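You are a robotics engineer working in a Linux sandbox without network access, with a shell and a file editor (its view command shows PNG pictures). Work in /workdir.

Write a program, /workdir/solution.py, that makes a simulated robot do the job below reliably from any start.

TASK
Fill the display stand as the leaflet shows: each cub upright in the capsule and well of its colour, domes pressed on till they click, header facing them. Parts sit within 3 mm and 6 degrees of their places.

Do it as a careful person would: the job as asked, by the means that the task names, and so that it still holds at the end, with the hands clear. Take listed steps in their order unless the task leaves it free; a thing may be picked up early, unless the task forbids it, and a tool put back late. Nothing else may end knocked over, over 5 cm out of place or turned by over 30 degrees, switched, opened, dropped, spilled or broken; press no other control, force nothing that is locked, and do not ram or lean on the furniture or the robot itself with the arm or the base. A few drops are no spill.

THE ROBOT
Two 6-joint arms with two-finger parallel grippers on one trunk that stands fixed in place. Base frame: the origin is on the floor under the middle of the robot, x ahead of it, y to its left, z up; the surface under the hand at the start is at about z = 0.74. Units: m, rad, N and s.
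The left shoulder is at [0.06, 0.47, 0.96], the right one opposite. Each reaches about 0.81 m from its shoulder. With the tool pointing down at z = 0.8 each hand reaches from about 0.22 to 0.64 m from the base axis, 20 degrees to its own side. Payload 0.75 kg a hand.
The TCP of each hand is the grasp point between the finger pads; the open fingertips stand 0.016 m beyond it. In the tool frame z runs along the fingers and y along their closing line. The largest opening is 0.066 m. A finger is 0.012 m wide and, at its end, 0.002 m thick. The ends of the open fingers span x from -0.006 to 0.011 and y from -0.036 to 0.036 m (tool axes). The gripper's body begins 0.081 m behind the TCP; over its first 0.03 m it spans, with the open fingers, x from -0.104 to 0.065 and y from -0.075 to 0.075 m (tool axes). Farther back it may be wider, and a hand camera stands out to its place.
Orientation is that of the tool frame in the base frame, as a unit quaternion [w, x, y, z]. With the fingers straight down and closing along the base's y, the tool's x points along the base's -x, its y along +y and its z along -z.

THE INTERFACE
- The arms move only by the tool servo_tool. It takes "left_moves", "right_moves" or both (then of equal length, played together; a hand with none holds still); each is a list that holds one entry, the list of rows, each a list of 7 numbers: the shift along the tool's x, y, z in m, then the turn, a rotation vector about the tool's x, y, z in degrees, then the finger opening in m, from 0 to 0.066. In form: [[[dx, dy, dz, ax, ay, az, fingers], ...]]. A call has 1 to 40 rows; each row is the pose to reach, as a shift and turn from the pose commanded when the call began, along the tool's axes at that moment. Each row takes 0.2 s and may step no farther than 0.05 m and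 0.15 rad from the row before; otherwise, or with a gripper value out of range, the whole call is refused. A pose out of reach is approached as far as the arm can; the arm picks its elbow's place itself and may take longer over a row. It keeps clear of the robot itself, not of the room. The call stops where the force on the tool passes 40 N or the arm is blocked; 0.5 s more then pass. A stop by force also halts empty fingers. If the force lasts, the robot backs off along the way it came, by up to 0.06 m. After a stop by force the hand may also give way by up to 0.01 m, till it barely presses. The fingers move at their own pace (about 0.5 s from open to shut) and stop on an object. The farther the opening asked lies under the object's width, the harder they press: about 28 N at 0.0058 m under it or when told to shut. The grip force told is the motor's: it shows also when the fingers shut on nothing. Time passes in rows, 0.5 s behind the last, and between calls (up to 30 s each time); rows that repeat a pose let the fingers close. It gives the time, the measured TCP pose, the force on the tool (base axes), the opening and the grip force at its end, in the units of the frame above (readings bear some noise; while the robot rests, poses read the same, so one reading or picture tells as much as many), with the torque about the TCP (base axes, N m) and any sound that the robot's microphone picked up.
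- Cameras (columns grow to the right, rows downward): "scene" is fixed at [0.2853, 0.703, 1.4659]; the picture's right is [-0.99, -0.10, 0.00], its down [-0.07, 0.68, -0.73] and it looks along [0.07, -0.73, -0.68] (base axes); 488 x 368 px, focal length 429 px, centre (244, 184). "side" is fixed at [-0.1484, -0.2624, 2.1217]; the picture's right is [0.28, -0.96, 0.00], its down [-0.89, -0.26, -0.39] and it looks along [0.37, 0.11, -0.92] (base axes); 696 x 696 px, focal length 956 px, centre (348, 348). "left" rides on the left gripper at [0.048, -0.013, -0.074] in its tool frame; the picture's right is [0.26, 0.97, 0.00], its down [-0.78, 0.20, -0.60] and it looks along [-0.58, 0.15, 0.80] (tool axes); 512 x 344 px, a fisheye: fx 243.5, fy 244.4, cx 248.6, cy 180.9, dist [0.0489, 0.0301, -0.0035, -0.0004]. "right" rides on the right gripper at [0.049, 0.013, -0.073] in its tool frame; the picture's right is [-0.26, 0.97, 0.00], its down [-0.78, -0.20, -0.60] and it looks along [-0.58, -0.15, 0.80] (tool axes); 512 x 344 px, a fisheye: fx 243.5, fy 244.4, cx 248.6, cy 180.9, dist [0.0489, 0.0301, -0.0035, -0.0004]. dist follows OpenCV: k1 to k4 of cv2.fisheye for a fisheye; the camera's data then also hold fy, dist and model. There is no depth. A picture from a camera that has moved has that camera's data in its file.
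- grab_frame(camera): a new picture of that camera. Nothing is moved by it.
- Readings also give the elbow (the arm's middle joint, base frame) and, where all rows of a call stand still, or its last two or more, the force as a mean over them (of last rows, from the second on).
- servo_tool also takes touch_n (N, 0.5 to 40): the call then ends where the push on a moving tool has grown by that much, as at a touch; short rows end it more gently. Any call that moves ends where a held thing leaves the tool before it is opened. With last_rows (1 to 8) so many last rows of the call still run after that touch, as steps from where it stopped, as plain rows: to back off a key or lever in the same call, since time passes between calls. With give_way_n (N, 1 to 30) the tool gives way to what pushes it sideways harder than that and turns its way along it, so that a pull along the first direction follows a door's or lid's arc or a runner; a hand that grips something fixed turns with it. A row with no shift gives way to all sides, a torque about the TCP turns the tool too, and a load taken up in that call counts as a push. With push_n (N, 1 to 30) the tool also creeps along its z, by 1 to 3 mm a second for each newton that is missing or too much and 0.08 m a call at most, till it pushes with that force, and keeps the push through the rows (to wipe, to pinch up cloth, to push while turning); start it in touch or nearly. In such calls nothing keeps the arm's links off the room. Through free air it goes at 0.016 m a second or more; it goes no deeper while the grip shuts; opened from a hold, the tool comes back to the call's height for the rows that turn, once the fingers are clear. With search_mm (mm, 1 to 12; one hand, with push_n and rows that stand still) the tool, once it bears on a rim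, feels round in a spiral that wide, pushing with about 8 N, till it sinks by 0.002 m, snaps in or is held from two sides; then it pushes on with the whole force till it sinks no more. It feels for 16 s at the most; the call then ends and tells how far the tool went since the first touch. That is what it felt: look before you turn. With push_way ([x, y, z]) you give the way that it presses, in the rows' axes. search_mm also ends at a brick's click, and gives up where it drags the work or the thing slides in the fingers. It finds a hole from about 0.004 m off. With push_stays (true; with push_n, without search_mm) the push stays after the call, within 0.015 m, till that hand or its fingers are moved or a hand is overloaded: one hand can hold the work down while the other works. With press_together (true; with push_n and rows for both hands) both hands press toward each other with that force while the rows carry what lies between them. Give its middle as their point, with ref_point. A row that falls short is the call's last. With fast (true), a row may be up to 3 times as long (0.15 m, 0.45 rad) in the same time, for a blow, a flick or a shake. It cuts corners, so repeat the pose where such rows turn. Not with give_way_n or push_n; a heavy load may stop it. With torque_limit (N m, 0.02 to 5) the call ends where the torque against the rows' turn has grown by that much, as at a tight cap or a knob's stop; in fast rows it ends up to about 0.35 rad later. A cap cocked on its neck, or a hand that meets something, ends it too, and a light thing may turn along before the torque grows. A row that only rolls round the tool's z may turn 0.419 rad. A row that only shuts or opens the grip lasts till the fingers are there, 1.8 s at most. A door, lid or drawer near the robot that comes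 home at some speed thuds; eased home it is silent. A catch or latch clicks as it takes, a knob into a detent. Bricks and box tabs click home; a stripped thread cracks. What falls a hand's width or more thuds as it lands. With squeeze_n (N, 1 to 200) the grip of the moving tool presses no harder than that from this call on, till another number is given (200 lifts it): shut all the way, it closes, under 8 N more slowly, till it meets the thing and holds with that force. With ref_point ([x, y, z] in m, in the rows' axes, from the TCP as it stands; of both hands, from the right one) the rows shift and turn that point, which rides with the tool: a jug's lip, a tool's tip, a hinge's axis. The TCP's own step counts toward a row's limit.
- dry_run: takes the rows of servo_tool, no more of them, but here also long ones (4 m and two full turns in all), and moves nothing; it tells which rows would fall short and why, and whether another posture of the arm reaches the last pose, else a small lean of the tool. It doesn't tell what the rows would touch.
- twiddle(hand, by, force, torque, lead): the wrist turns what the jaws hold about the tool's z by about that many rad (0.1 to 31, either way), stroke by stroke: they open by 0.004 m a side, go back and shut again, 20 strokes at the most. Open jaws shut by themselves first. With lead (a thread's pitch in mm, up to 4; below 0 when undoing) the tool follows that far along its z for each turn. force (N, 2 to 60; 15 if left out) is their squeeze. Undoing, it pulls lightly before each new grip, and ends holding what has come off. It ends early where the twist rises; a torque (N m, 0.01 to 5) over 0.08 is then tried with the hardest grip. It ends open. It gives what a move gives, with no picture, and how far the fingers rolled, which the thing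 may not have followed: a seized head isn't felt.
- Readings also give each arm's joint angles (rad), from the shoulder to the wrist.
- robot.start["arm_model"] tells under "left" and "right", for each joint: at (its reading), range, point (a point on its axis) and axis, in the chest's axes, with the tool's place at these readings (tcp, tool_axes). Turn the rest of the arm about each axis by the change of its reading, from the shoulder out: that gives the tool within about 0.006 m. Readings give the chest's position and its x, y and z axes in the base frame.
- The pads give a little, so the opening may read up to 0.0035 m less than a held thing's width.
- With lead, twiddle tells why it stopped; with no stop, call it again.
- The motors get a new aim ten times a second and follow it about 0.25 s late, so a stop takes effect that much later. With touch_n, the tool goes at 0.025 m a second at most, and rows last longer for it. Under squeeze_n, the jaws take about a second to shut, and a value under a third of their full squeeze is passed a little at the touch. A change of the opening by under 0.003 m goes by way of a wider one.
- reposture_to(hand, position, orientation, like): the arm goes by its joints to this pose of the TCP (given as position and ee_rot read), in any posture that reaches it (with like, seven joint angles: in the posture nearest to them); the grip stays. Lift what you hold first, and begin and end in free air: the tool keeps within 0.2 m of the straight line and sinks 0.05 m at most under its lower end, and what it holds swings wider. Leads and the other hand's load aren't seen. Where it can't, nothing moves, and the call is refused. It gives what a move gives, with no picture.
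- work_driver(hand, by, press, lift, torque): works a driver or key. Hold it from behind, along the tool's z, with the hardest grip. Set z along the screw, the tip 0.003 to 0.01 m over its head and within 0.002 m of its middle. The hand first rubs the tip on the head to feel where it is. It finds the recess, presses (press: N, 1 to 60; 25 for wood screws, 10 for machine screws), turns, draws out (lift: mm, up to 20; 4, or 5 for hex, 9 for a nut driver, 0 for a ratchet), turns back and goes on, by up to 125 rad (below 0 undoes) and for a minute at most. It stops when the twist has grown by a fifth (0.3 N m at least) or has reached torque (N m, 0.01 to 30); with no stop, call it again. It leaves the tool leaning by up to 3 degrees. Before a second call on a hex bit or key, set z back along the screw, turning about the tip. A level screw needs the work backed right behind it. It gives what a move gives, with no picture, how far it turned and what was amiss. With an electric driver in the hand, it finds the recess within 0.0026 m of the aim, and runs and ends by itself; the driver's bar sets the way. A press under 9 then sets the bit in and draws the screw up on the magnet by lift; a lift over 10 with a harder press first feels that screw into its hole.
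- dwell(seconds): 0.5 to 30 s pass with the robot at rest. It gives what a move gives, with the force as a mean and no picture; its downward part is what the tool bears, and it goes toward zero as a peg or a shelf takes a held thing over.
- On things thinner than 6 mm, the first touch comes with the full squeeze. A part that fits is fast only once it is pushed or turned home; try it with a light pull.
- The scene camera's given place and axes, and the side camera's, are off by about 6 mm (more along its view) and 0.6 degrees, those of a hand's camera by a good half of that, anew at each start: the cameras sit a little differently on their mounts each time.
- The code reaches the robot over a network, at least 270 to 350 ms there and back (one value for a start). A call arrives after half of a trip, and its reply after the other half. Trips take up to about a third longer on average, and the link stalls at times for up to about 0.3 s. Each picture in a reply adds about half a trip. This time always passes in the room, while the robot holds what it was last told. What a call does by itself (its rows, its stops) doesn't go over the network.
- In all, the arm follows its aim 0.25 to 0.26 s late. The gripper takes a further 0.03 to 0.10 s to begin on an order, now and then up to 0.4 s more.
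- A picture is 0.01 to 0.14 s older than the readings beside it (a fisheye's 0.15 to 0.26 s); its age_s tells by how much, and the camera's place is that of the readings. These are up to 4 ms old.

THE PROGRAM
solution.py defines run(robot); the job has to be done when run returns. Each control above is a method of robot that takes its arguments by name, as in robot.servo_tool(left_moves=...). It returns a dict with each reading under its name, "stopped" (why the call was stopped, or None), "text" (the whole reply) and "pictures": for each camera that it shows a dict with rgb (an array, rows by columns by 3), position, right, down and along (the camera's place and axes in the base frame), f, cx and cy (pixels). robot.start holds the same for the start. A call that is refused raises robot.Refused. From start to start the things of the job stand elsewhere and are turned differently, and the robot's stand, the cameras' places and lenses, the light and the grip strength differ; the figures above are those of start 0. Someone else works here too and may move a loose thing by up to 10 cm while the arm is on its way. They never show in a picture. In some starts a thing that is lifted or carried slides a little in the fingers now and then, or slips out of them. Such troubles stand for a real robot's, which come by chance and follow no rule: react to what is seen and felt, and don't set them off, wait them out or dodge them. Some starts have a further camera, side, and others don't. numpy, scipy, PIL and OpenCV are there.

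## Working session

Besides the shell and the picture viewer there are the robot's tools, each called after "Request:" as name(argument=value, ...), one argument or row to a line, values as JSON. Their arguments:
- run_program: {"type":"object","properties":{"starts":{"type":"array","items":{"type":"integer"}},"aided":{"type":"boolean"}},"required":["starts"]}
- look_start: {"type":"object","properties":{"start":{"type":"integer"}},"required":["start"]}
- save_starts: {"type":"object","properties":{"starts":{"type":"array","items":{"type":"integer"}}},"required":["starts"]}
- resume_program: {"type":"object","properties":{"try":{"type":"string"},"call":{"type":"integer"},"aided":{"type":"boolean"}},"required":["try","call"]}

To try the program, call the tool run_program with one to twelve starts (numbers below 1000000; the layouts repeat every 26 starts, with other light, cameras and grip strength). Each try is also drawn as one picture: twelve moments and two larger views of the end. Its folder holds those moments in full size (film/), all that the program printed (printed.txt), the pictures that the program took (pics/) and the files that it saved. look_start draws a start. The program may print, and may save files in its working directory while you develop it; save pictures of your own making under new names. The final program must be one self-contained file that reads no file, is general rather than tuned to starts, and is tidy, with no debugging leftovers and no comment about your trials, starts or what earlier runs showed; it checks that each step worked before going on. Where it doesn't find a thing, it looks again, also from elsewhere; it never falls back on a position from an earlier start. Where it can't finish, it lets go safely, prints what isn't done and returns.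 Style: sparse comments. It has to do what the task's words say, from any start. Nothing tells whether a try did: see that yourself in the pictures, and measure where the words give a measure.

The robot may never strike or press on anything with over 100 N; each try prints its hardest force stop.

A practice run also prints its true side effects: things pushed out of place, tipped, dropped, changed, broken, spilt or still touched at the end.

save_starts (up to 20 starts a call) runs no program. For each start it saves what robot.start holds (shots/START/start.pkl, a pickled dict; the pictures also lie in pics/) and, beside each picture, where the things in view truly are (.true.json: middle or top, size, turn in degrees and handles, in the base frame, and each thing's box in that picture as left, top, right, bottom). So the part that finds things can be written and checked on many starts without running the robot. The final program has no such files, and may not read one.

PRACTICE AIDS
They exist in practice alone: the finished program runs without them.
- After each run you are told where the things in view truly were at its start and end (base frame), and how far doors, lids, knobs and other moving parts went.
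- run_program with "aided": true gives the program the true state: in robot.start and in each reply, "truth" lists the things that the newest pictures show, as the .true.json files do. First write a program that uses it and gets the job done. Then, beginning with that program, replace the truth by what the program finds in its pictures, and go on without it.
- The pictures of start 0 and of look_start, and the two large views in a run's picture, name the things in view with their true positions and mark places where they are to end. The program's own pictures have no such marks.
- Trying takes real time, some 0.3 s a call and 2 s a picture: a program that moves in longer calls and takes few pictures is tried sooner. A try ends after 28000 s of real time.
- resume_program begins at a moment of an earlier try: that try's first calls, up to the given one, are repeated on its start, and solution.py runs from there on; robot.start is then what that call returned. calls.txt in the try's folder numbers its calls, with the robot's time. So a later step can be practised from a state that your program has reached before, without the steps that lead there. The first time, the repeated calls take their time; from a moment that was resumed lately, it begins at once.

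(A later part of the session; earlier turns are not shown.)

```bash
cd /workdir && wc -l src/*.py && cat src/i_job.py
```

```text
   111 src/a_geom.py
   259 src/b_arm.py
   121 src/c_view.py
   208 src/d_fit.py
   144 src/e_shapes.py
   144 src/f_find.py
   305 src/g_plan.py
   230 src/h_scene.py
   508 src/i_job.py
  2030 total


# ---------------------------------------------------------------- the job

# Hand poses for looking over the table, mirrored for the right arm: x, y, z, heading and lean in degrees.
SURVEY = [(0.26, 0.50, 1.03, 0, 0), (0.40, 0.48, 1.05, 10, 5), (0.54, 0.40, 1.07, -20, 20), (0.46, 0.30, 1.04, -95, 10),
          (0.44, 0.10, 1.07, -15, 20), (0.36, 0.12, 1.04, -130, 0), (0.24, 0.08, 1.0, 0, 0), (0.28, 0.22, 1.0, -60, 20),
          (0.30, 0.10, 1.02, 45, 0)]
# The least and the most that the fingers read when they hold a part.
GAPS = {"insert": (0.048, 0.057), "cup": (0.04, 0.052), "cub": (0.014, 0.029), "dome": (0.042, 0.053), "card": (0.0006, 0.012)}
# How far a mounted part may be measured from its place: mm sideways and in height, degrees of tilt and of turn.
# A cub's turn is set right once its capsule is closed, and the dome is then judged by the cub inside.
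ALLOWED = {"insert": (1.8, 2.5, 3, 1.2), "cup": (2, 2.5, 4, 360), "cub": (2.5, 7, 7, 14), "dome": (3, 7, 7, 5.5),
           "card": (7, 5, 8, 3)}
# The height over its seat at which a part is lined up, and within how many degrees of tilt and of turn.
LINE_UP = {"insert": (0.012, 1.5, 0.6), "cup": (0.013, 3, 360), "cub": (0.009, 2.5, 2), "dome": (0.015, 2.5, 360),
           "card": (0.038, 1.2, 0.6)}
# How many mm a lowered part may be beside and above its seat when it is let go. The card need only be in its slots.
LET_GO = {"insert": (2, 3), "cup": (3, 4), "cub": (1.7, 4.5), "dome": (3.5, 7), "card": (3.5, 26.5)}
MOST_SURVEYS = 12
# Squeeze in N. A cub would spring from fingers that press hard, or that open while they press.
FIRM, GENTLE, LOOSE = 200, 8, 1.5


class Job:
    def __init__(self, robot):
        self.robot, self.scene, self.observer, self.surveys = robot, Scene(), None, 0
        self.arms = [Arm(robot, side) for side in ("left", "right")]
        self.planner = Planner(self.arms, self.scene)
        for arm, other in itertools.permutations(self.arms):
            arm.other = other
            view = View(robot.start["pictures"][arm.side], arm)
            find_mount(arm, [view])
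            arm.white = view.white

    def look(self, arm):
        return View(self.robot.grab_frame(camera=arm.side)["pictures"][arm.side], arm, arm.white)

    def carrier(self, thing):
        return next((arm for arm in self.arms if arm.held is thing), None)

    def gripping(self, arm):
        return arm.held and GAPS[arm.held.kind][0] < arm.gap < GAPS[arm.held.kind][1]

    def check_grip(self, arm):
        if arm.held and not self.gripping(arm):
            raise Trouble(f"the {arm.held} is not in the {arm.side} hand")

    def travel(self, arm, goal, opening=OPEN):
        opening = 0 if arm.held else opening
        for _ in range(3):
            arrived = arm.follow(self.planner.route(arm, goal, opening), opening)
            if not arrived:
                arm.grip(None)
            self.check_grip(arm)
            if arrived or norm(arm.miss(goal)[0]) < 0.01:
                return
            arm.nudge(0.02 * UP)
        arm.failed.append(goal)
        raise Trouble(f"the {arm.side} arm was stopped on its way")

    def rise(self, arm, height=HOVER):
        start = arm.tcp
        arm.steer(shifted(start, 0.014 * UP))
        arm.steer(shifted(start, height * UP), turning=True)
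        self.check_grip(arm)

    def park(self, arm):
        goal = pose((0.26, 0.5 * arm.sign, 1.03), pointing(0.0))
        if norm(arm.tcp[:3, 3] - goal[:3, 3]) > 0.06:
            self.travel(arm, goal)

    def survey(self):
        """Pictures of the whole table, each time from other places. The fixed camera sees behind the card."""
        if self.surveys == MOST_SURVEYS:
            raise Trouble("looking over the table again would not help")
        views, changes = [], NOISE[9 * self.surveys:] * (self.surveys > 0)
        self.surveys += 1
        for arm in self.arms:
            self.park(arm)
        for arm in self.arms:
            for (x, y, z, heading, lean), change in zip(SURVEY, changes):
                x, y = max(x + 0.015 * change[0], 0.3 if arm.held else 0.22), y + 0.04 * change[1]
                self.travel(arm, pose((x, y * arm.sign, z), pointing((heading + 20 * change[2]) * arm.sign * DEG, lean * DEG)))
                views.append(self.look(arm))
            self.park(arm)
        return views + [View(self.robot.grab_frame(camera="scene")["pictures"]["scene"])]

    def explore(self):
        scene, views = self.scene, []
        for _ in range(3):
            views += self.survey()
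            scene.find(views, [scene.stand, scene.insert])
            calibrate(self.arms, views, [thing for thing in (scene.stand, scene.insert) if thing.T is not None])
            scene.edge = Chart(views).near_edge()
            scene.find(views, [thing for thing in scene.things if thing.T is None])
            if all(thing.T is not None for thing in (scene.stand, *scene.parts)):
                return
        if scene.stand.T is None:
            raise Trouble("the stand was not found")

    def look_around(self, point, arms):
        """Pictures of a place from three sides."""
        arm = min(arms, key=lambda arm: norm(arm.shoulder - point))
        self.park(arm.other)
        views, seen_along = [], [-UP]
        for _ in range(3):
            hand, _ = self.planner.vantage(arm, point, 0.3, lambda aims: sum(
                3 * np.exp(-(norm(aims - aim, axis=1) / 0.4) ** 2) for aim in seen_along[1:]) + 3 * (1 + aims[:, 2]))
            self.travel(arm, hand)
            views.append(self.look(arm))
            seen_along.append(hand[:3, :3] @ AIM)
        return views

    def take_stock(self):
        """Finds everything that lies loose anew."""
        loose = [thing for thing in self.scene.things if not thing.mounted and not self.carrier(thing)]
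        self.scene.find(self.survey(), loose)

    def search_for(self, thing):
        """Looks for a thing round its last place, then at its seat if it was lost there, then all over the table."""
        scene, seat = self.scene, self.scene.goal_of(thing)
        if thing.T is not None:
            point = np.r_[thing.middle()[:2], TABLE]
            views = self.look_around(point, self.arms)
            scene.find(views, [thing], point)
            if thing.T is None and not thing.absent and norm(point[:2] - seat[:2, 3]) < 0.05:
                thing.T = seat
                if not any(scene.see_loose(thing, view) for view in views):
                    thing.T = None
        for absent in (thing.absent, thing.absent, []):
            if thing.T is None:
                thing.absent = absent
                self.take_stock()
        if thing.T is None:
            raise Trouble(f"the {thing} was not found")

    def find_display(self, arm):
        """Looks for the stand round its last place."""
        scene = self.scene
        last, probe = scene.stand.T, Thing("insert" if scene.insert.mounted else "stand")
        chart = Chart(self.look_around(last[:3, 3], [arm]))
        _, T = chart.match(probe, norm(CELLS - last[:2, 3], axis=-1) < 0.13)
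        poses = [T @ pose((0, 0.0112, 0))] if scene.insert.mounted else turned(T, (0, 180))
        scene.move_display(max(poses, key=lambda T: sum(sight(view, stand_edges, T)[1] for view in chart.views)))
        if sum(scene.see_display(view, 20) for view in chart.views) < 2:
            scene.move_display(last)
            raise Trouble("the stand was not found")

    def look_across(self, arm, point, T, distances):
        """Takes a hand to where its camera looks at the long side of something that stands at T, its front if it can."""
        def dislike(aims):
            return 6 * (aims @ T[:3, 0]) ** 2 + (aims @ T[:3, 1] < 0) + ((aims[:, 2] + 0.64) / 0.2) ** 2

        choices = [self.planner.vantage(arm, point, distance, dislike) for distance in distances]
        self.travel(arm, choices[np.argmin([cost + k for k, (_, cost) in enumerate(choices)])][0])

    def face_card(self, arm):
        card = self.scene.card
        self.look_across(arm, card.middle(), card.T, (0.24, 0.3, 0.36))
        return self.scene.see_card(self.look(arm))

    def push(self, arm, thing, shift):
        """Shifts the insert by its long side with the open fingers."""
        way, planned = unit(shift), thing.T
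        hand = pose(planned[:3, 3] - (INSERT[1] + 0.011) * way + 0.019 * UP, pointing(np.arctan2(way[1], way[0]), -31 * DEG))
        self.travel(arm, shifted(hand, HOVER * UP))
        if not self.scene.see_loose(thing, self.look(arm)):
            self.search_for(thing)
        elif norm((thing.T - planned)[:3, 3]) < 0.015:
            hand = shifted(hand, (thing.T - planned)[:3, 3])
            arm.steer(shifted(hand, 0.016 * UP), turning=True)
            arm.descend(hand)
            arm.steer(shifted(hand, shift + 0.006 * way))
            self.rise(arm)
            thing.T = shifted(thing.T, shift)

    def plan(self, thing):
        """The next leg for a thing. If the card stands in its way, that is picked up first."""
        card, goal = self.scene.card, self.scene.goal_of(thing)
        leg = self.planner.next_leg(thing, goal)
        if leg.cost > 4 * HOPELESS and thing is not card and card.T is not None and not self.carrier(card):
            if room_beside(thing.middle(), card.blocks()) < 0.16:
                self.pick(card, self.approach(card))
                self.park(self.carrier(card))
                leg = self.planner.next_leg(thing, goal)
        return leg

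    def approach(self, thing):
        """Plans a leg and hovers over the thing until the picture bears the plan out."""
        missed = 0
        for _ in range(5):
            if thing.T is None:
                self.search_for(thing)
            leg = self.plan(thing)
            arm, planned = leg.arm, thing.T
            if arm.held:
                self.hand_over(arm)
            self.park(arm.other)
            shift = self.planner.push_for(thing, leg) if thing.kind == "insert" else None
            if shift is not None:
                self.push(arm, thing, shift)
                continue
            if leg.cost > IMPOSSIBLE:
                raise Trouble(f"no hand can get at the {thing}")
            seen = thing.kind != "card" or self.face_card(arm)
            if seen:
                self.travel(arm, shifted(thing.T @ leg.hold, HOVER * UP), PINCH[thing.kind][3])
                seen = thing.kind == "card" or self.scene.see_loose(thing, self.look(arm))
            if not seen:
                thing.absent += [thing.middle()] * (missed > 0)
                missed += 1
                self.search_for(thing)
            elif norm(apart(thing.T, planned) * (1, 1, 1, 0.1, 0.1, 0.1)) < 0.018:
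                return leg
        raise Trouble(f"the {thing} could not be made out")

    def take(self, arm, thing):
        arm.grip(0, squeeze_n=GENTLE if thing.kind == "cub" else FIRM)
        thing.in_hand, thing.mounted, thing.absent, arm.held = inv(arm.tcp) @ thing.T, False, [], thing
        if thing.kind in LONG:
            thing.in_hand = squared(thing.in_hand)
            thing.T = arm.tcp @ thing.in_hand

    def pick(self, thing, leg):
        arm, scene = leg.arm, self.scene
        arm.steer(shifted(thing.T @ leg.hold, 0.014 * UP), turning=True)
        view = self.look(arm)
        if thing.kind != "card" and not scene.see_loose(thing, view, True):
            raise Trouble(f"the {thing} went out of sight")
        if arm.descend(thing.T @ leg.hold) > 0.009:
            self.rise(arm)
            raise Trouble(f"the fingers met something over the {thing}")
        foot = thing.T[:3, 3]
        self.take(arm, thing)
        self.check_grip(arm)
        if thing.kind == "card":
            # Pinched askew, the card swings square to the fingers and would push its holder along.
            arm.steer(shifted(arm.tcp, (foot - thing.T[:3, 3]) * (1, 1, 0) + 0.006 * UP))
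        self.rise(arm)
        view = self.look(arm)
        if thing.kind != "card":
            scene.see_held(arm, view)

    def hand_over(self, giver):
        """Passes the card to the other hand in the air."""
        taker, card = giver.other, giver.held
        self.park(taker)
        spot, hold = self.planner.passing(giver, self.scene.goal_of(card))
        self.travel(giver, spot @ inv(card.in_hand))
        if not self.face_card(taker):
            raise Trouble("the card could not be made out")
        hand, given = card.T @ hold, card.in_hand
        self.travel(taker, hand @ pose(-0.06 * UP), PINCH["card"][3])
        taker.steer(hand @ pose(-0.02 * UP), turning=True)
        self.look(taker)
        taker.steer(hand)
        self.take(taker, card)
        leaving = giver if self.gripping(taker) else taker
        leaving.held, card.in_hand = None, card.in_hand if leaving is giver else given
        leaving.grip(PINCH["card"][3])
        leaving.steer(leaving.tcp @ pose(-0.06 * UP))
        self.park(leaving)
        if leaving is taker:
            raise Trouble(f"the {taker.side} hand missed the card")

    def release(self, arm, cramped=False):
        """Lets go and lifts the hand. Inside a cup's lip, the fingers may open only a little."""
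        thing, arm.held = arm.held, None
        if thing.kind == "cub":
            arm.grip(0, squeeze_n=LOOSE)
        if cramped:
            arm.grip(max(arm.gap + 0.0032, 0.0255))
            arm.steer(shifted(arm.tcp, 0.009 * UP))
        arm.grip(PINCH[thing.kind][3])
        self.rise(arm, HOVER - 0.009 * cramped)

    def set_down(self, arm, goal):
        """Puts the held thing on the table."""
        self.park(arm.other)
        self.travel(arm, shifted(goal @ inv(arm.held.in_hand), HOVER * UP))
        self.scene.see_held(arm, self.look(arm))
        arm.steer(shifted(goal @ inv(arm.held.in_hand), 0.012 * UP), turning=True)
        if arm.descend(shifted(goal @ inv(arm.held.in_hand), -0.005 * UP), 1) > 0.018:
            arm.bumped = True
            raise Trouble(f"the {arm.held} met something over the table")
        self.check_grip(arm)
        self.release(arm)

    def see_both(self, arm, doubt=2.5):
        """Measures the held part and the display. False if the display isn't there.
        The insert hides most of the display from its own hand's camera, and that camera sees the card edge on."""
        thing, scene = arm.held, self.scene
        self.check_grip(arm)
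        own = self.look(arm)
        if thing is not scene.card:
            scene.see_held(arm, own)
        if not self.observer:
            return scene.see_display(own, doubt, thing)
        across = self.look(self.observer)
        if thing is scene.insert:
            scene.register(across, [thing])
        if (thing is scene.insert or doubt > 5) and not scene.see_display(across, doubt):
            return False
        scene.see_display(own, max(doubt, 4), thing)
        if thing is scene.card:
            if not scene.register(across, scene.display):
                return False
            if not scene.see_held(arm, across):
                raise Trouble("the card could not be made out in the hand")
        if scene.see_against_display(thing, [own, across], prior((4, 0.7, 4), (0.7, 2, 0.7), arm.tcp[:3, :3])):
            thing.in_hand = inv(arm.tcp) @ thing.T
        return True

    def holding(self, arm, place, height):
        """The hand's pose that holds its part at a height over a place on the stand."""
        return shifted(self.scene.stand.T @ place @ inv(arm.held.in_hand), height * UP)

    def bring_over(self, arm, place):
        """Carries the held part over its place. The other hand's camera watches a long part."""
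        thing, stand = arm.held, self.scene.stand
        self.observer = arm.other if thing.kind in LONG else None
        for found_anew in (False, True):
            self.park(arm.other)
            self.travel(arm, self.holding(arm, place, 0.08 if self.observer else HOVER))
            if self.observer:
                self.look_across(self.observer, stand.T[:3, 3] + thing.height / 2 * UP, stand.T, (0.3, 0.36, 0.42))
            if self.see_both(arm, 12) and (found_anew or self.scene.ends_fit(self.look(self.observer or arm))):
                return
            self.find_display(self.observer or arm)
        raise Trouble("the stand could not be made out")

    def line_up(self, arm, place):
        """Steers the held part by sight until it is square over its place."""
        height, most_tilt, most_turn = LINE_UP[arm.held.kind]
        for leeway in (1, 1, 1.3, 1.6, 2, 2):
            arm.glide(self.holding(arm, place, height), 3)
            if not self.see_both(arm):
                raise Trouble("the stand went out of sight")
            shift, rotation = arm.miss(self.holding(arm, place, height))
            if max(norm(shift[:2]) / 0.001, norm(rotation[:2]) / DEG / most_tilt, abs(rotation[2]) / DEG / most_turn) < leeway:
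                return

    def lower(self, arm, place):
        """Lowers the held part into its place. False if it sticks.
        Where one end of the insert rests on the rim, it tries once more towards the other end."""
        thing = arm.held
        ends, (most_beside, most_above) = np.outer((-1, 1), (thing.sizes[0, 2], 0, 0)), LET_GO[thing.kind]
        arm.sink(self.holding(arm, place, 0.02 if thing.kind == "card" else -0.003))
        for again in (thing.kind == "insert", False):
            self.see_both(arm)
            off = 1000 * (apply(inv(self.scene.stand.T @ place) @ thing.T, ends) - ends)
            if norm(off[:, :2], axis=1).max() < most_beside and off[:, 2].max() < most_above:
                return thing.kind != "card" or self.slide_home(arm)
            if not again:
                return False
            aside = np.clip(0.0004 * (off[0, 2] - off[1, 2]), -0.002, 0.002)
            arm.descend(self.holding(arm, place @ pose((aside, 0, 0)), -0.003), 1)

    def slide_home(self, arm):
        """Pushed, the card would wedge. Between eased fingers it slides down its slots; if not, it is gripped again."""
        card = arm.held
        arm.grip(0.008)
        error = self.check(card, arm)
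        note("slid", error)
        if error is None or error[1] < ALLOWED["card"][1]:
            return True
        self.take(arm, card)
        return False

    def put_in(self, arm, goal):
        """Lines the held part up over its seat, lowers it and lets go."""
        thing, place, clicks = arm.held, inv(self.scene.stand.T) @ goal, arm.clicks
        height = LINE_UP[thing.kind][0]
        self.bring_over(arm, place)
        arm.glide(self.holding(arm, place, height + 0.012))
        self.see_both(arm, 4)
        for _ in range(4):
            self.line_up(arm, place)
            sag = arm.sag
            if self.lower(arm, place) or arm.clicks > clicks:
                break
            arm.steer(shifted(arm.tcp, (self.holding(arm, place, height) - arm.tcp)[2, 3] * UP))
        else:
            raise Trouble(f"the {thing} would not go into its seat")
        if thing.kind == "dome":
            for _ in range(6):
                if arm.clicks == clicks and not thing.clicked:
                    arm.bear_down(5)
            arm.unload(sag)
            thing.clicked |= arm.clicks > clicks
            self.turn_capsule(arm)
        self.release(arm, thing.kind == "cub")

    def check(self, thing, arm):
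        """Looks at a seated part, or through a dome at its cub, and returns how far that is off its place."""
        scene, views = self.scene, [self.look(camera) for camera in (arm, self.observer) if camera]
        scene.see_display(views[0], 3, thing)
        if thing.kind != "dome":
            thing.mounted = thing.kind == "cup"
            return scene.error_of(thing, views)
        cub = scene.cubs[COLOURS.index(thing.colour)]
        error, cub.T = scene.error_of(cub, views), scene.goal_of(cub)
        return error

    def turn_capsule(self, arm):
        """The click may jolt the cub round. Turns the closed capsule in its well until the cub faces the front."""
        dome = arm.held
        for _ in range(3 * dome.clicked):
            error = self.check(dome, arm)
            note("capsule", dome, error)
            if error is None or abs(error[3]) < 2.5:
                return
            goal = turned(dome.T, -np.clip(error[3], -20, 20)) @ inv(dome.in_hand)
            arm.steer(shifted(goal, 0.0015 * UP), turning=True)
            arm.descend(goal)

    def in_place(self, thing, arm):
        error = self.check(thing, arm)
        note("placed", thing, error if error is not None else np.zeros(1))
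        thing.mounted = error is not None and all(abs(error) < ALLOWED[thing.kind])
        thing.mounted &= thing.clicked or thing.kind != "dome"
        if thing.mounted or error is None:
            thing.T = self.scene.goal_of(thing)
        return thing.mounted

    def recover(self):
        """After trouble, sets down what a hand still holds and lifts the hands clear. After a bump, looks round."""
        for arm in self.arms:
            thing = arm.held
            if thing and not self.gripping(arm):
                arm.held = None
                self.rise(arm)
                self.search_for(thing)
            elif thing:
                self.rise(arm, 0.02)
        if any(arm.bumped for arm in self.arms):
            self.take_stock()
        for arm in self.arms:
            arm.bumped = False
            if arm.held and arm.held.kind != "card":
                self.set_down(arm, self.planner.spot_for(arm))

    def fetch_card(self):
        """Gets the card into a hand that can mount it and returns that arm."""
        card, planner = self.scene.card, self.planner
        if not self.carrier(card):
            self.pick(card, self.approach(card))
        goal = self.scene.goal_of(card)
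        enough = planner.ends(card, goal, planner.blocks(card)).min() + 10
        for _ in range(3):
            if planner.effort_at(self.carrier(card), goal) < enough:
                return self.carrier(card)
            self.hand_over(self.carrier(card))
        raise Trouble("no hand can bring the card to its slot")

    def fetch(self, thing):
        """Gets a part into a hand that can mount it and returns that arm and the goal, or moves the part nearer."""
        if thing is self.scene.card:
            return self.fetch_card(), self.scene.goal_of(thing)
        leg = self.approach(thing)
        self.pick(thing, leg)
        if norm(leg.goal[:3, 3] - self.scene.goal_of(thing)[:3, 3]) < 1e-6:
            return leg.arm, leg.goal
        self.set_down(leg.arm, leg.goal)
        return None, None

    def mount(self, thing):
        """Brings a part to its place, by way of the table where need be, and tries again after trouble."""
        for _ in range(8):
            try:
                self.recover()
                arm, goal = self.fetch(thing)
                if arm:
                    self.put_in(arm, goal)
                    if self.in_place(thing, arm):
                        return
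                    print(f"the {thing} does not sit right")
            except Trouble as trouble:
                print(trouble)
                if thing.T is None:
                    break
        raise Trouble(f"the {thing} could not be put in place")

    def finish(self):
        """Empties the hands and takes them clear of the work."""
        self.recover()
        for arm in sorted(self.arms, key=lambda arm: arm is not self.observer):
            if arm.held:
                slot = shifted(self.scene.holder.T, 0.006 * UP)
                self.set_down(arm, slot if self.planner.effort_at(arm, slot) < HOPELESS else self.planner.spot_for(arm))
            self.park(arm)


def run(robot):
    job = Job(robot)
    try:
        job.explore()
        for part in job.scene.parts:
            job.mount(part)
    except (Trouble, robot.Refused) as trouble:
        print(trouble)
    try:
        job.finish()
    except (Trouble, robot.Refused) as trouble:
        print(trouble)
    missing = [str(part) for part in job.scene.parts if not part.mounted]
    print("not done: " + ", ".join(missing) if missing else "done")
```

```bash
cd /workdir && cat src/b_arm.py && ls runs 2>/dev/null | tail; ls
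```

```text
# ---------------------------------------------------------------- arms

UPPER_ARM, ELBOW_BEND = np.hypot(0.3, 0.05955), np.arctan2(0.05955, 0.3)
FOREARM, HAND = 0.3, 0.1998
OPEN = 0.066
JOINT_LOW = np.array([-2.0, -1.6, 0.72, -1.9, 0.3, -2.95])
JOINT_HIGH = np.array([2.0, 1.16, 2.8, 1.9, 2.1, 2.95])
STIFFNESS = np.array([43, 265, 227, 10, 37, 10])
RUN_UP = np.array([0.9, 3, 1.5, 0, 0, 0]) * DEG
NOISE = np.random.default_rng(0).normal(size=(500, 6))


def by_rows(*stations):
    """Poses along straight lines through stations, a slow row apart."""
    rows = [stations[0]]
    for start, end in zip(stations, stations[1:]):
        way = untwist(inv(start) @ end)
        count = int(np.ceil(max(norm(way[:3]), 0.2 * norm(way[3:])) / 0.008))
        rows += [start @ twist(way * (k + 1) / count) for k in range(count)]
    return rows


class Arm:
    """One arm. True joint angles are the motors' plus an offset; the left ones are mirrored to share one model."""

    def __init__(self, robot, side):
        self.robot, self.side, self.sign = robot, side, 1 if side == "left" else -1
        start = robot.start
        self.mirror = np.array([-self.sign, 1, 1, -self.sign, 1, -self.sign])
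        self.shoulder = np.round(np.add(start["chest position"], start["arm_model"][side]["point"][1]), 3)
        self.offset, self.opening, self.held, self.other = np.zeros(6), OPEN, None, None
        self.clicks, self.bumped, self.failed, self.lags = 0, False, [], []
        self.read(start)
        self.anchor()
        self.mount = self.given_mount = inv(self.command) @ camera_pose(start["pictures"][side])

    def fk(self, q):
        swing, lift, bend, roll, pitch, spin = np.moveaxis(q, -1, 0)
        upper, fore = rz(swing) @ ry(lift + ELBOW_BEND), rz(swing) @ ry(lift + bend)
        rot = fore @ rz(roll) @ ry(pitch) @ rz(spin)
        return pose(self.shoulder + upper[..., 2] * UPPER_ARM + fore[..., 2] * FOREARM + rot[..., 2] * HAND, rot)

    def ik(self, T):
        """Joint angles for one pose or many; the arm is stretched towards those out of reach."""
        w = T[..., :3, 3] - T[..., :3, 2] * HAND - self.shoulder
        far = np.clip(norm(w, axis=-1), 0.02, UPPER_ARM + FOREARM - 1e-9)
        swing = np.arctan2(w[..., 1], w[..., 0])
        lift = np.arctan2(np.hypot(w[..., 0], w[..., 1]), w[..., 2])
        lift = lift - np.arccos((UPPER_ARM ** 2 + far ** 2 - FOREARM ** 2) / (2 * UPPER_ARM * far))
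        bend = np.pi - np.arccos((UPPER_ARM ** 2 + FOREARM ** 2 - far ** 2) / (2 * UPPER_ARM * FOREARM))
        m = np.swapaxes(rz(swing) @ ry(lift + bend), -1, -2) @ T[..., :3, :3]
        return np.stack([swing, lift - ELBOW_BEND, bend + ELBOW_BEND, np.arctan2(m[..., 1, 2], m[..., 0, 2]),
                         np.arccos(np.clip(m[..., 2, 2], -1, 1)), np.arctan2(m[..., 2, 1], -m[..., 2, 0])], -1)

    def jacobian(self, q):
        return np.array([self.fk(q + 1e-5 * e)[:3, 3] - self.fk(q)[:3, 3] for e in np.eye(6)]).T / 1e-5

    def slack(self, T):
        """The least angle between a joint and its working limit at a pose."""
        motor = self.ik(T) - self.offset
        return np.minimum(motor - JOINT_LOW, JOINT_HIGH - motor).min(-1)

    def bearing(self, point):
        return np.arctan2(point[..., 1] - self.shoulder[1], point[..., 0] - self.shoulder[0])

    def read(self, reply):
        """Takes over the readings; the finer position reading refines the coarse joint readings."""
        q = np.delete(reply[self.side + "_joint angles"], 2) * self.mirror
        J, rest = self.jacobian(q), reply[self.side + "_position"] - self.fk(q)[:3, 3]
        self.motor = q + J.T @ np.linalg.solve(J @ J.T + 0.002 * np.eye(3), rest)
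        self.reply, self.gap = reply, reply[self.side + "_finger_gap"]
        if self.held:
            self.held.T = self.tcp @ self.held.in_hand
        self.clicks += "snap" in str(reply.get("heard"))
        self.bumped |= any(word in str(reply.get("stopped")) for word in ("force", "blocked"))

    def anchor(self):
        """At the start and after a stop, the robot's command is the measured pose."""
        self.command, self.play = self.fk(self.motor), np.zeros(6)

    @property
    def tcp(self):
        return self.fk(self.motor + self.offset)

    def as_read(self, T):
        return self.fk(self.ik(T) - self.offset)

    @property
    def tip(self):
        """The point that is steered, in the tool's frame: the foot of what the hand holds."""
        return self.held.in_hand[:, 3] if self.held else np.eye(4)[3]

    @property
    def sag(self):
        """The middle of each joint's band, as it shows while the hand is in free air."""
        return self.ik(self.command) - self.motor - self.play * self.band / 2

    @property
    def band(self):
        """Friction: a joint stands still while its command moves within a band of this width."""
        return np.array([0.57, 3.5 * self.polar(self.tcp)[0], 0.75, 0.15, 0.15, 0.5]) * DEG

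    def send(self, commands, opening=None, **options):
        """Plays commanded poses as rows. False if the robot stopped or fell short on the way."""
        self.opening = self.opening if opening is None else float(np.clip(opening, 0, OPEN))
        commands, before, aims = list(commands), self.motor, self.ik(np.array([self.command, *commands]))
        while commands:
            rows, last = [], np.zeros(6)
            while len(rows) < min(40, len(commands)) and norm(last[3:]) < 2.4:
                k = len(rows)
                x = untwist(inv(self.command) @ commands[k])
                if norm(x[:3] - last[:3]) > 0.048 or norm(x[3:] - last[3:]) > 0.145:
                    commands.insert(k, self.command @ twist((x + last) / 2))
                    continue
                rows.append([*x[:3].tolist(), *np.degrees(x[3:]).tolist(), self.opening])
                last = x
            self.read(self.robot.servo_tool(**{self.side + "_moves": [rows]}, **options))
            self.command, commands = commands[len(rows) - 1], commands[len(rows):]
            if self.reply["stopped"]:
                self.other.read(self.reply)
                self.other.anchor()
            if self.reply["stopped"] or "out of reach" in self.reply["text"]:
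                self.anchor()
                return False
        self.track_play(np.diff(aims, axis=0), self.motor - before)
        return True

    def track_play(self, steps, moved):
        """Keeps where each joint's command lies in its band, from -1 to 1."""
        half, net = self.band / 2, steps.sum(0)
        slid = (np.abs(moved) > 0.15 * DEG) & (moved * net > 0)
        seen = np.where(slid, np.sign(moved), np.clip(self.play + (net - moved) / half, -1, 1))
        for step in steps:
            self.play = np.clip(self.play + step / half, -1, 1)
        self.play = np.where(np.abs(steps).sum(0) < np.abs(net) + 0.1 * DEG, seen, self.play)

    def polar(self, T):
        """A pose as the wrist's distance and bearing from the shoulder, height, relative heading, lean and roll."""
        wrist = T[:3, 3] - T[:3, 2] * HAND
        heading, roll = np.arctan2(-T[0, 1], T[1, 1]), np.arcsin(T[2, 1])
        lean = np.arctan2(-T[2, 0], -T[2, 2])
        return np.array([norm((wrist - self.shoulder)[:2]), self.bearing(wrist), T[2, 3],
                         wrap(heading - self.bearing(wrist)), lean, roll])

    def from_polar(self, polar):
        far, bearing, z, heading, lean, roll = np.moveaxis(polar, -1, 0)
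        rot = rz(bearing + heading) @ rx(roll) @ pointing(0.0, lean)
        p = self.shoulder + far[..., None] * rz(bearing)[..., 0] + rot[..., 2] * HAND
        p[..., 2] = z
        return pose(p, rot)

    def sweep(self, stations, step=0.035):
        """Poses through polar stations, a row apart, easing in and out."""
        stations = np.array(stations)
        s = np.linspace(0, len(stations) - 1, 20 * len(stations))
        fine = np.array([np.interp(s, range(len(stations)), column) for column in stations.T]).T
        poses = self.from_polar(fine)
        change = np.maximum(norm(np.diff(poses[:, :3, 3], axis=0), axis=1),
                            0.2 * norm(np.diff(poses[:, :3, :3], axis=0), axis=(1, 2)))
        along = np.r_[0, np.cumsum(change + 1e-9)]
        s = np.linspace(0, 1, int(1.3 * along[-1] / step) + 3)[1:]
        s = (0.6 * s * s * (3 - 2 * s) + 0.4 * s) * along[-1]
        return self.from_polar(np.array([np.interp(s, along, column) for column in fine.T]).T)

    def follow(self, poses, opening=None):
        """Follows a path through free air. False if the hand doesn't arrive."""
        self.lags = []
        if not self.send([self.as_read(T) for T in poses] + [self.as_read(poses[-1])], opening):
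            return False
        if norm(self.miss(poses[-1])[0]) > 0.03:
            self.anchor()
            return False
        return True

    def nudge(self, shift):
        """Shifts the command, in base axes."""
        last = shifted(self.command, shift)
        return self.send(by_rows(self.command, last)[1:] + [last] * 2)

    def miss(self, goal):
        """The shift and the turn that would take the hand to a pose."""
        goal, here = self.as_read(goal), self.fk(self.motor)
        return (goal - here)[:3] @ self.tip, turn_vector(goal[:3, :3] @ here[:3, :3].T)

    def command_for(self, wanted, rot):
        """The command with given axes that, for all the doubt about the friction, best shifts the hand as wanted."""
        gaps = np.array([1 - self.play, -1 - self.play])[:, None] * self.band / 2
        upper, lower = gaps + NOISE[:32].reshape(2, 16, 6) * (0.2 * np.abs(gaps) + 0.03 * DEG)
        command = pose(self.command[:3] @ self.tip - rot @ self.tip[:3], rot)
        aim, shift = self.ik(self.command), wanted
        for spread in (0.006, 0.002, 0.0007, 0.0002):
            shifts = shift + spread * NOISE[:, :3] * (np.arange(len(NOISE)) > 0)[:, None]
            step = (self.ik(shifted(command, shifts)) - aim)[:, None]
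            moved = np.maximum(step - upper, 0) + np.minimum(step - lower, 0)
            reached = (self.fk(self.motor + moved) - self.fk(self.motor))[..., :3, :] @ self.tip
            cost = ((reached - wanted) ** 2 @ (1, 1, 0.4)).mean(1) + 0.002 * ((shifts - wanted) ** 2).sum(1)
            shift = shifts[cost.argmin()]
        return shifted(command, shift)

    def steer(self, goal, turning=False):
        """Takes the hand straight to a pose or, without turning, to its position."""
        wanted, rot = self.miss(goal)[0], self.command[:3, :3]
        if turning:
            move = self.ik(goal) - self.offset - self.motor
            slack = (np.clip(move / (0.2 * DEG), -1, 1) - self.play) * self.band / 2
            rot = self.fk(self.ik(self.command) + move + slack)[:3, :3]
        last = self.command_for(wanted, rot)
        first = self.command_for(0.003 * unit(wanted), self.command[:3, :3]) if norm(wanted) > 0.007 else last
        return self.send(by_rows(first, last) + [last] * 3)

    def glide(self, goal, tries=1):
        """Comes down on a pose, each time by the same run-up, so that the joints lag alike and that can be allowed for.
        From there the hand goes on down straight."""
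        for _ in range(tries):
            ways = np.r_[1, np.sign(self.ik(shifted(goal, -0.001 * UP)) - self.ik(goal))[1:3], 0, 0, 0]
            lag = np.mean(self.lags[-3:], 0) if self.lags else self.sag + ways * self.band / 2
            q = self.ik(goal) - self.offset + lag
            aim, slack = self.fk(q), self.fk(self.ik(self.command) - (ways + self.play * ways ** 2) * self.band / 2)
            back = shifted(aim, apply(self.fk(q - ways * RUN_UP) - aim, -HAND * UP) + 0.012 * UP)
            rows = by_rows(slack, shifted(slack, 0.008 * UP), back, shifted(aim, 0.008 * UP), aim)
            if not self.send(rows + [aim] * 2):
                return
            self.lags.append(q - self.motor)
            if norm(self.miss(goal)[0] * (1, 1, 0.3)) < 0.0008:
                return

    def bear_down(self, force):
        """Adds to the downward push of a hand that rests on something, without pushing it sideways."""
        J = self.jacobian(self.motor)
        return self.nudge(-force * (J / STIFFNESS) @ J[2])

    def unload(self, sag):
        """Takes back a push, so that the hand stays where it is when it lets go."""
        self.send([self.fk(self.motor + sag)] * 3)
        self.play = np.zeros(6)

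    def descend(self, goal, tries=2):
        """Lowers the hand to a position or till it meets something. Returns how far above it the hand stays."""
        sag = self.sag
        for _ in range(tries):
            self.steer(goal)
            shift = self.miss(goal)[0]
            if shift[2] < -0.001:
                self.unload(sag)
            if norm(shift * (1, 1, 0.7)) < 0.001:
                break
        return -self.miss(goal)[0][2]

    def sink(self, goal):
        """After a glide, goes on down to a pose's height or till the hand meets something."""
        sag = self.sag
        self.nudge(self.miss(goal)[0][2] * UP)
        if self.miss(goal)[0][2] < -0.001:
            self.unload(sag)

    def grip(self, opening, **options):
        return self.send([self.command] * 3, opening, **options)
033_start7
033_start8
034_start11
034_start13
034_start14
034_start15
034_start16
034_start17
034_start5
034_start9
build.sh
exp
pics
runs
shots
solution.py
src
src_ctx3
src_ctx4
src_ctx5
src_ctx6
src_ctx7
src_ctx8
start0
tools
v
```

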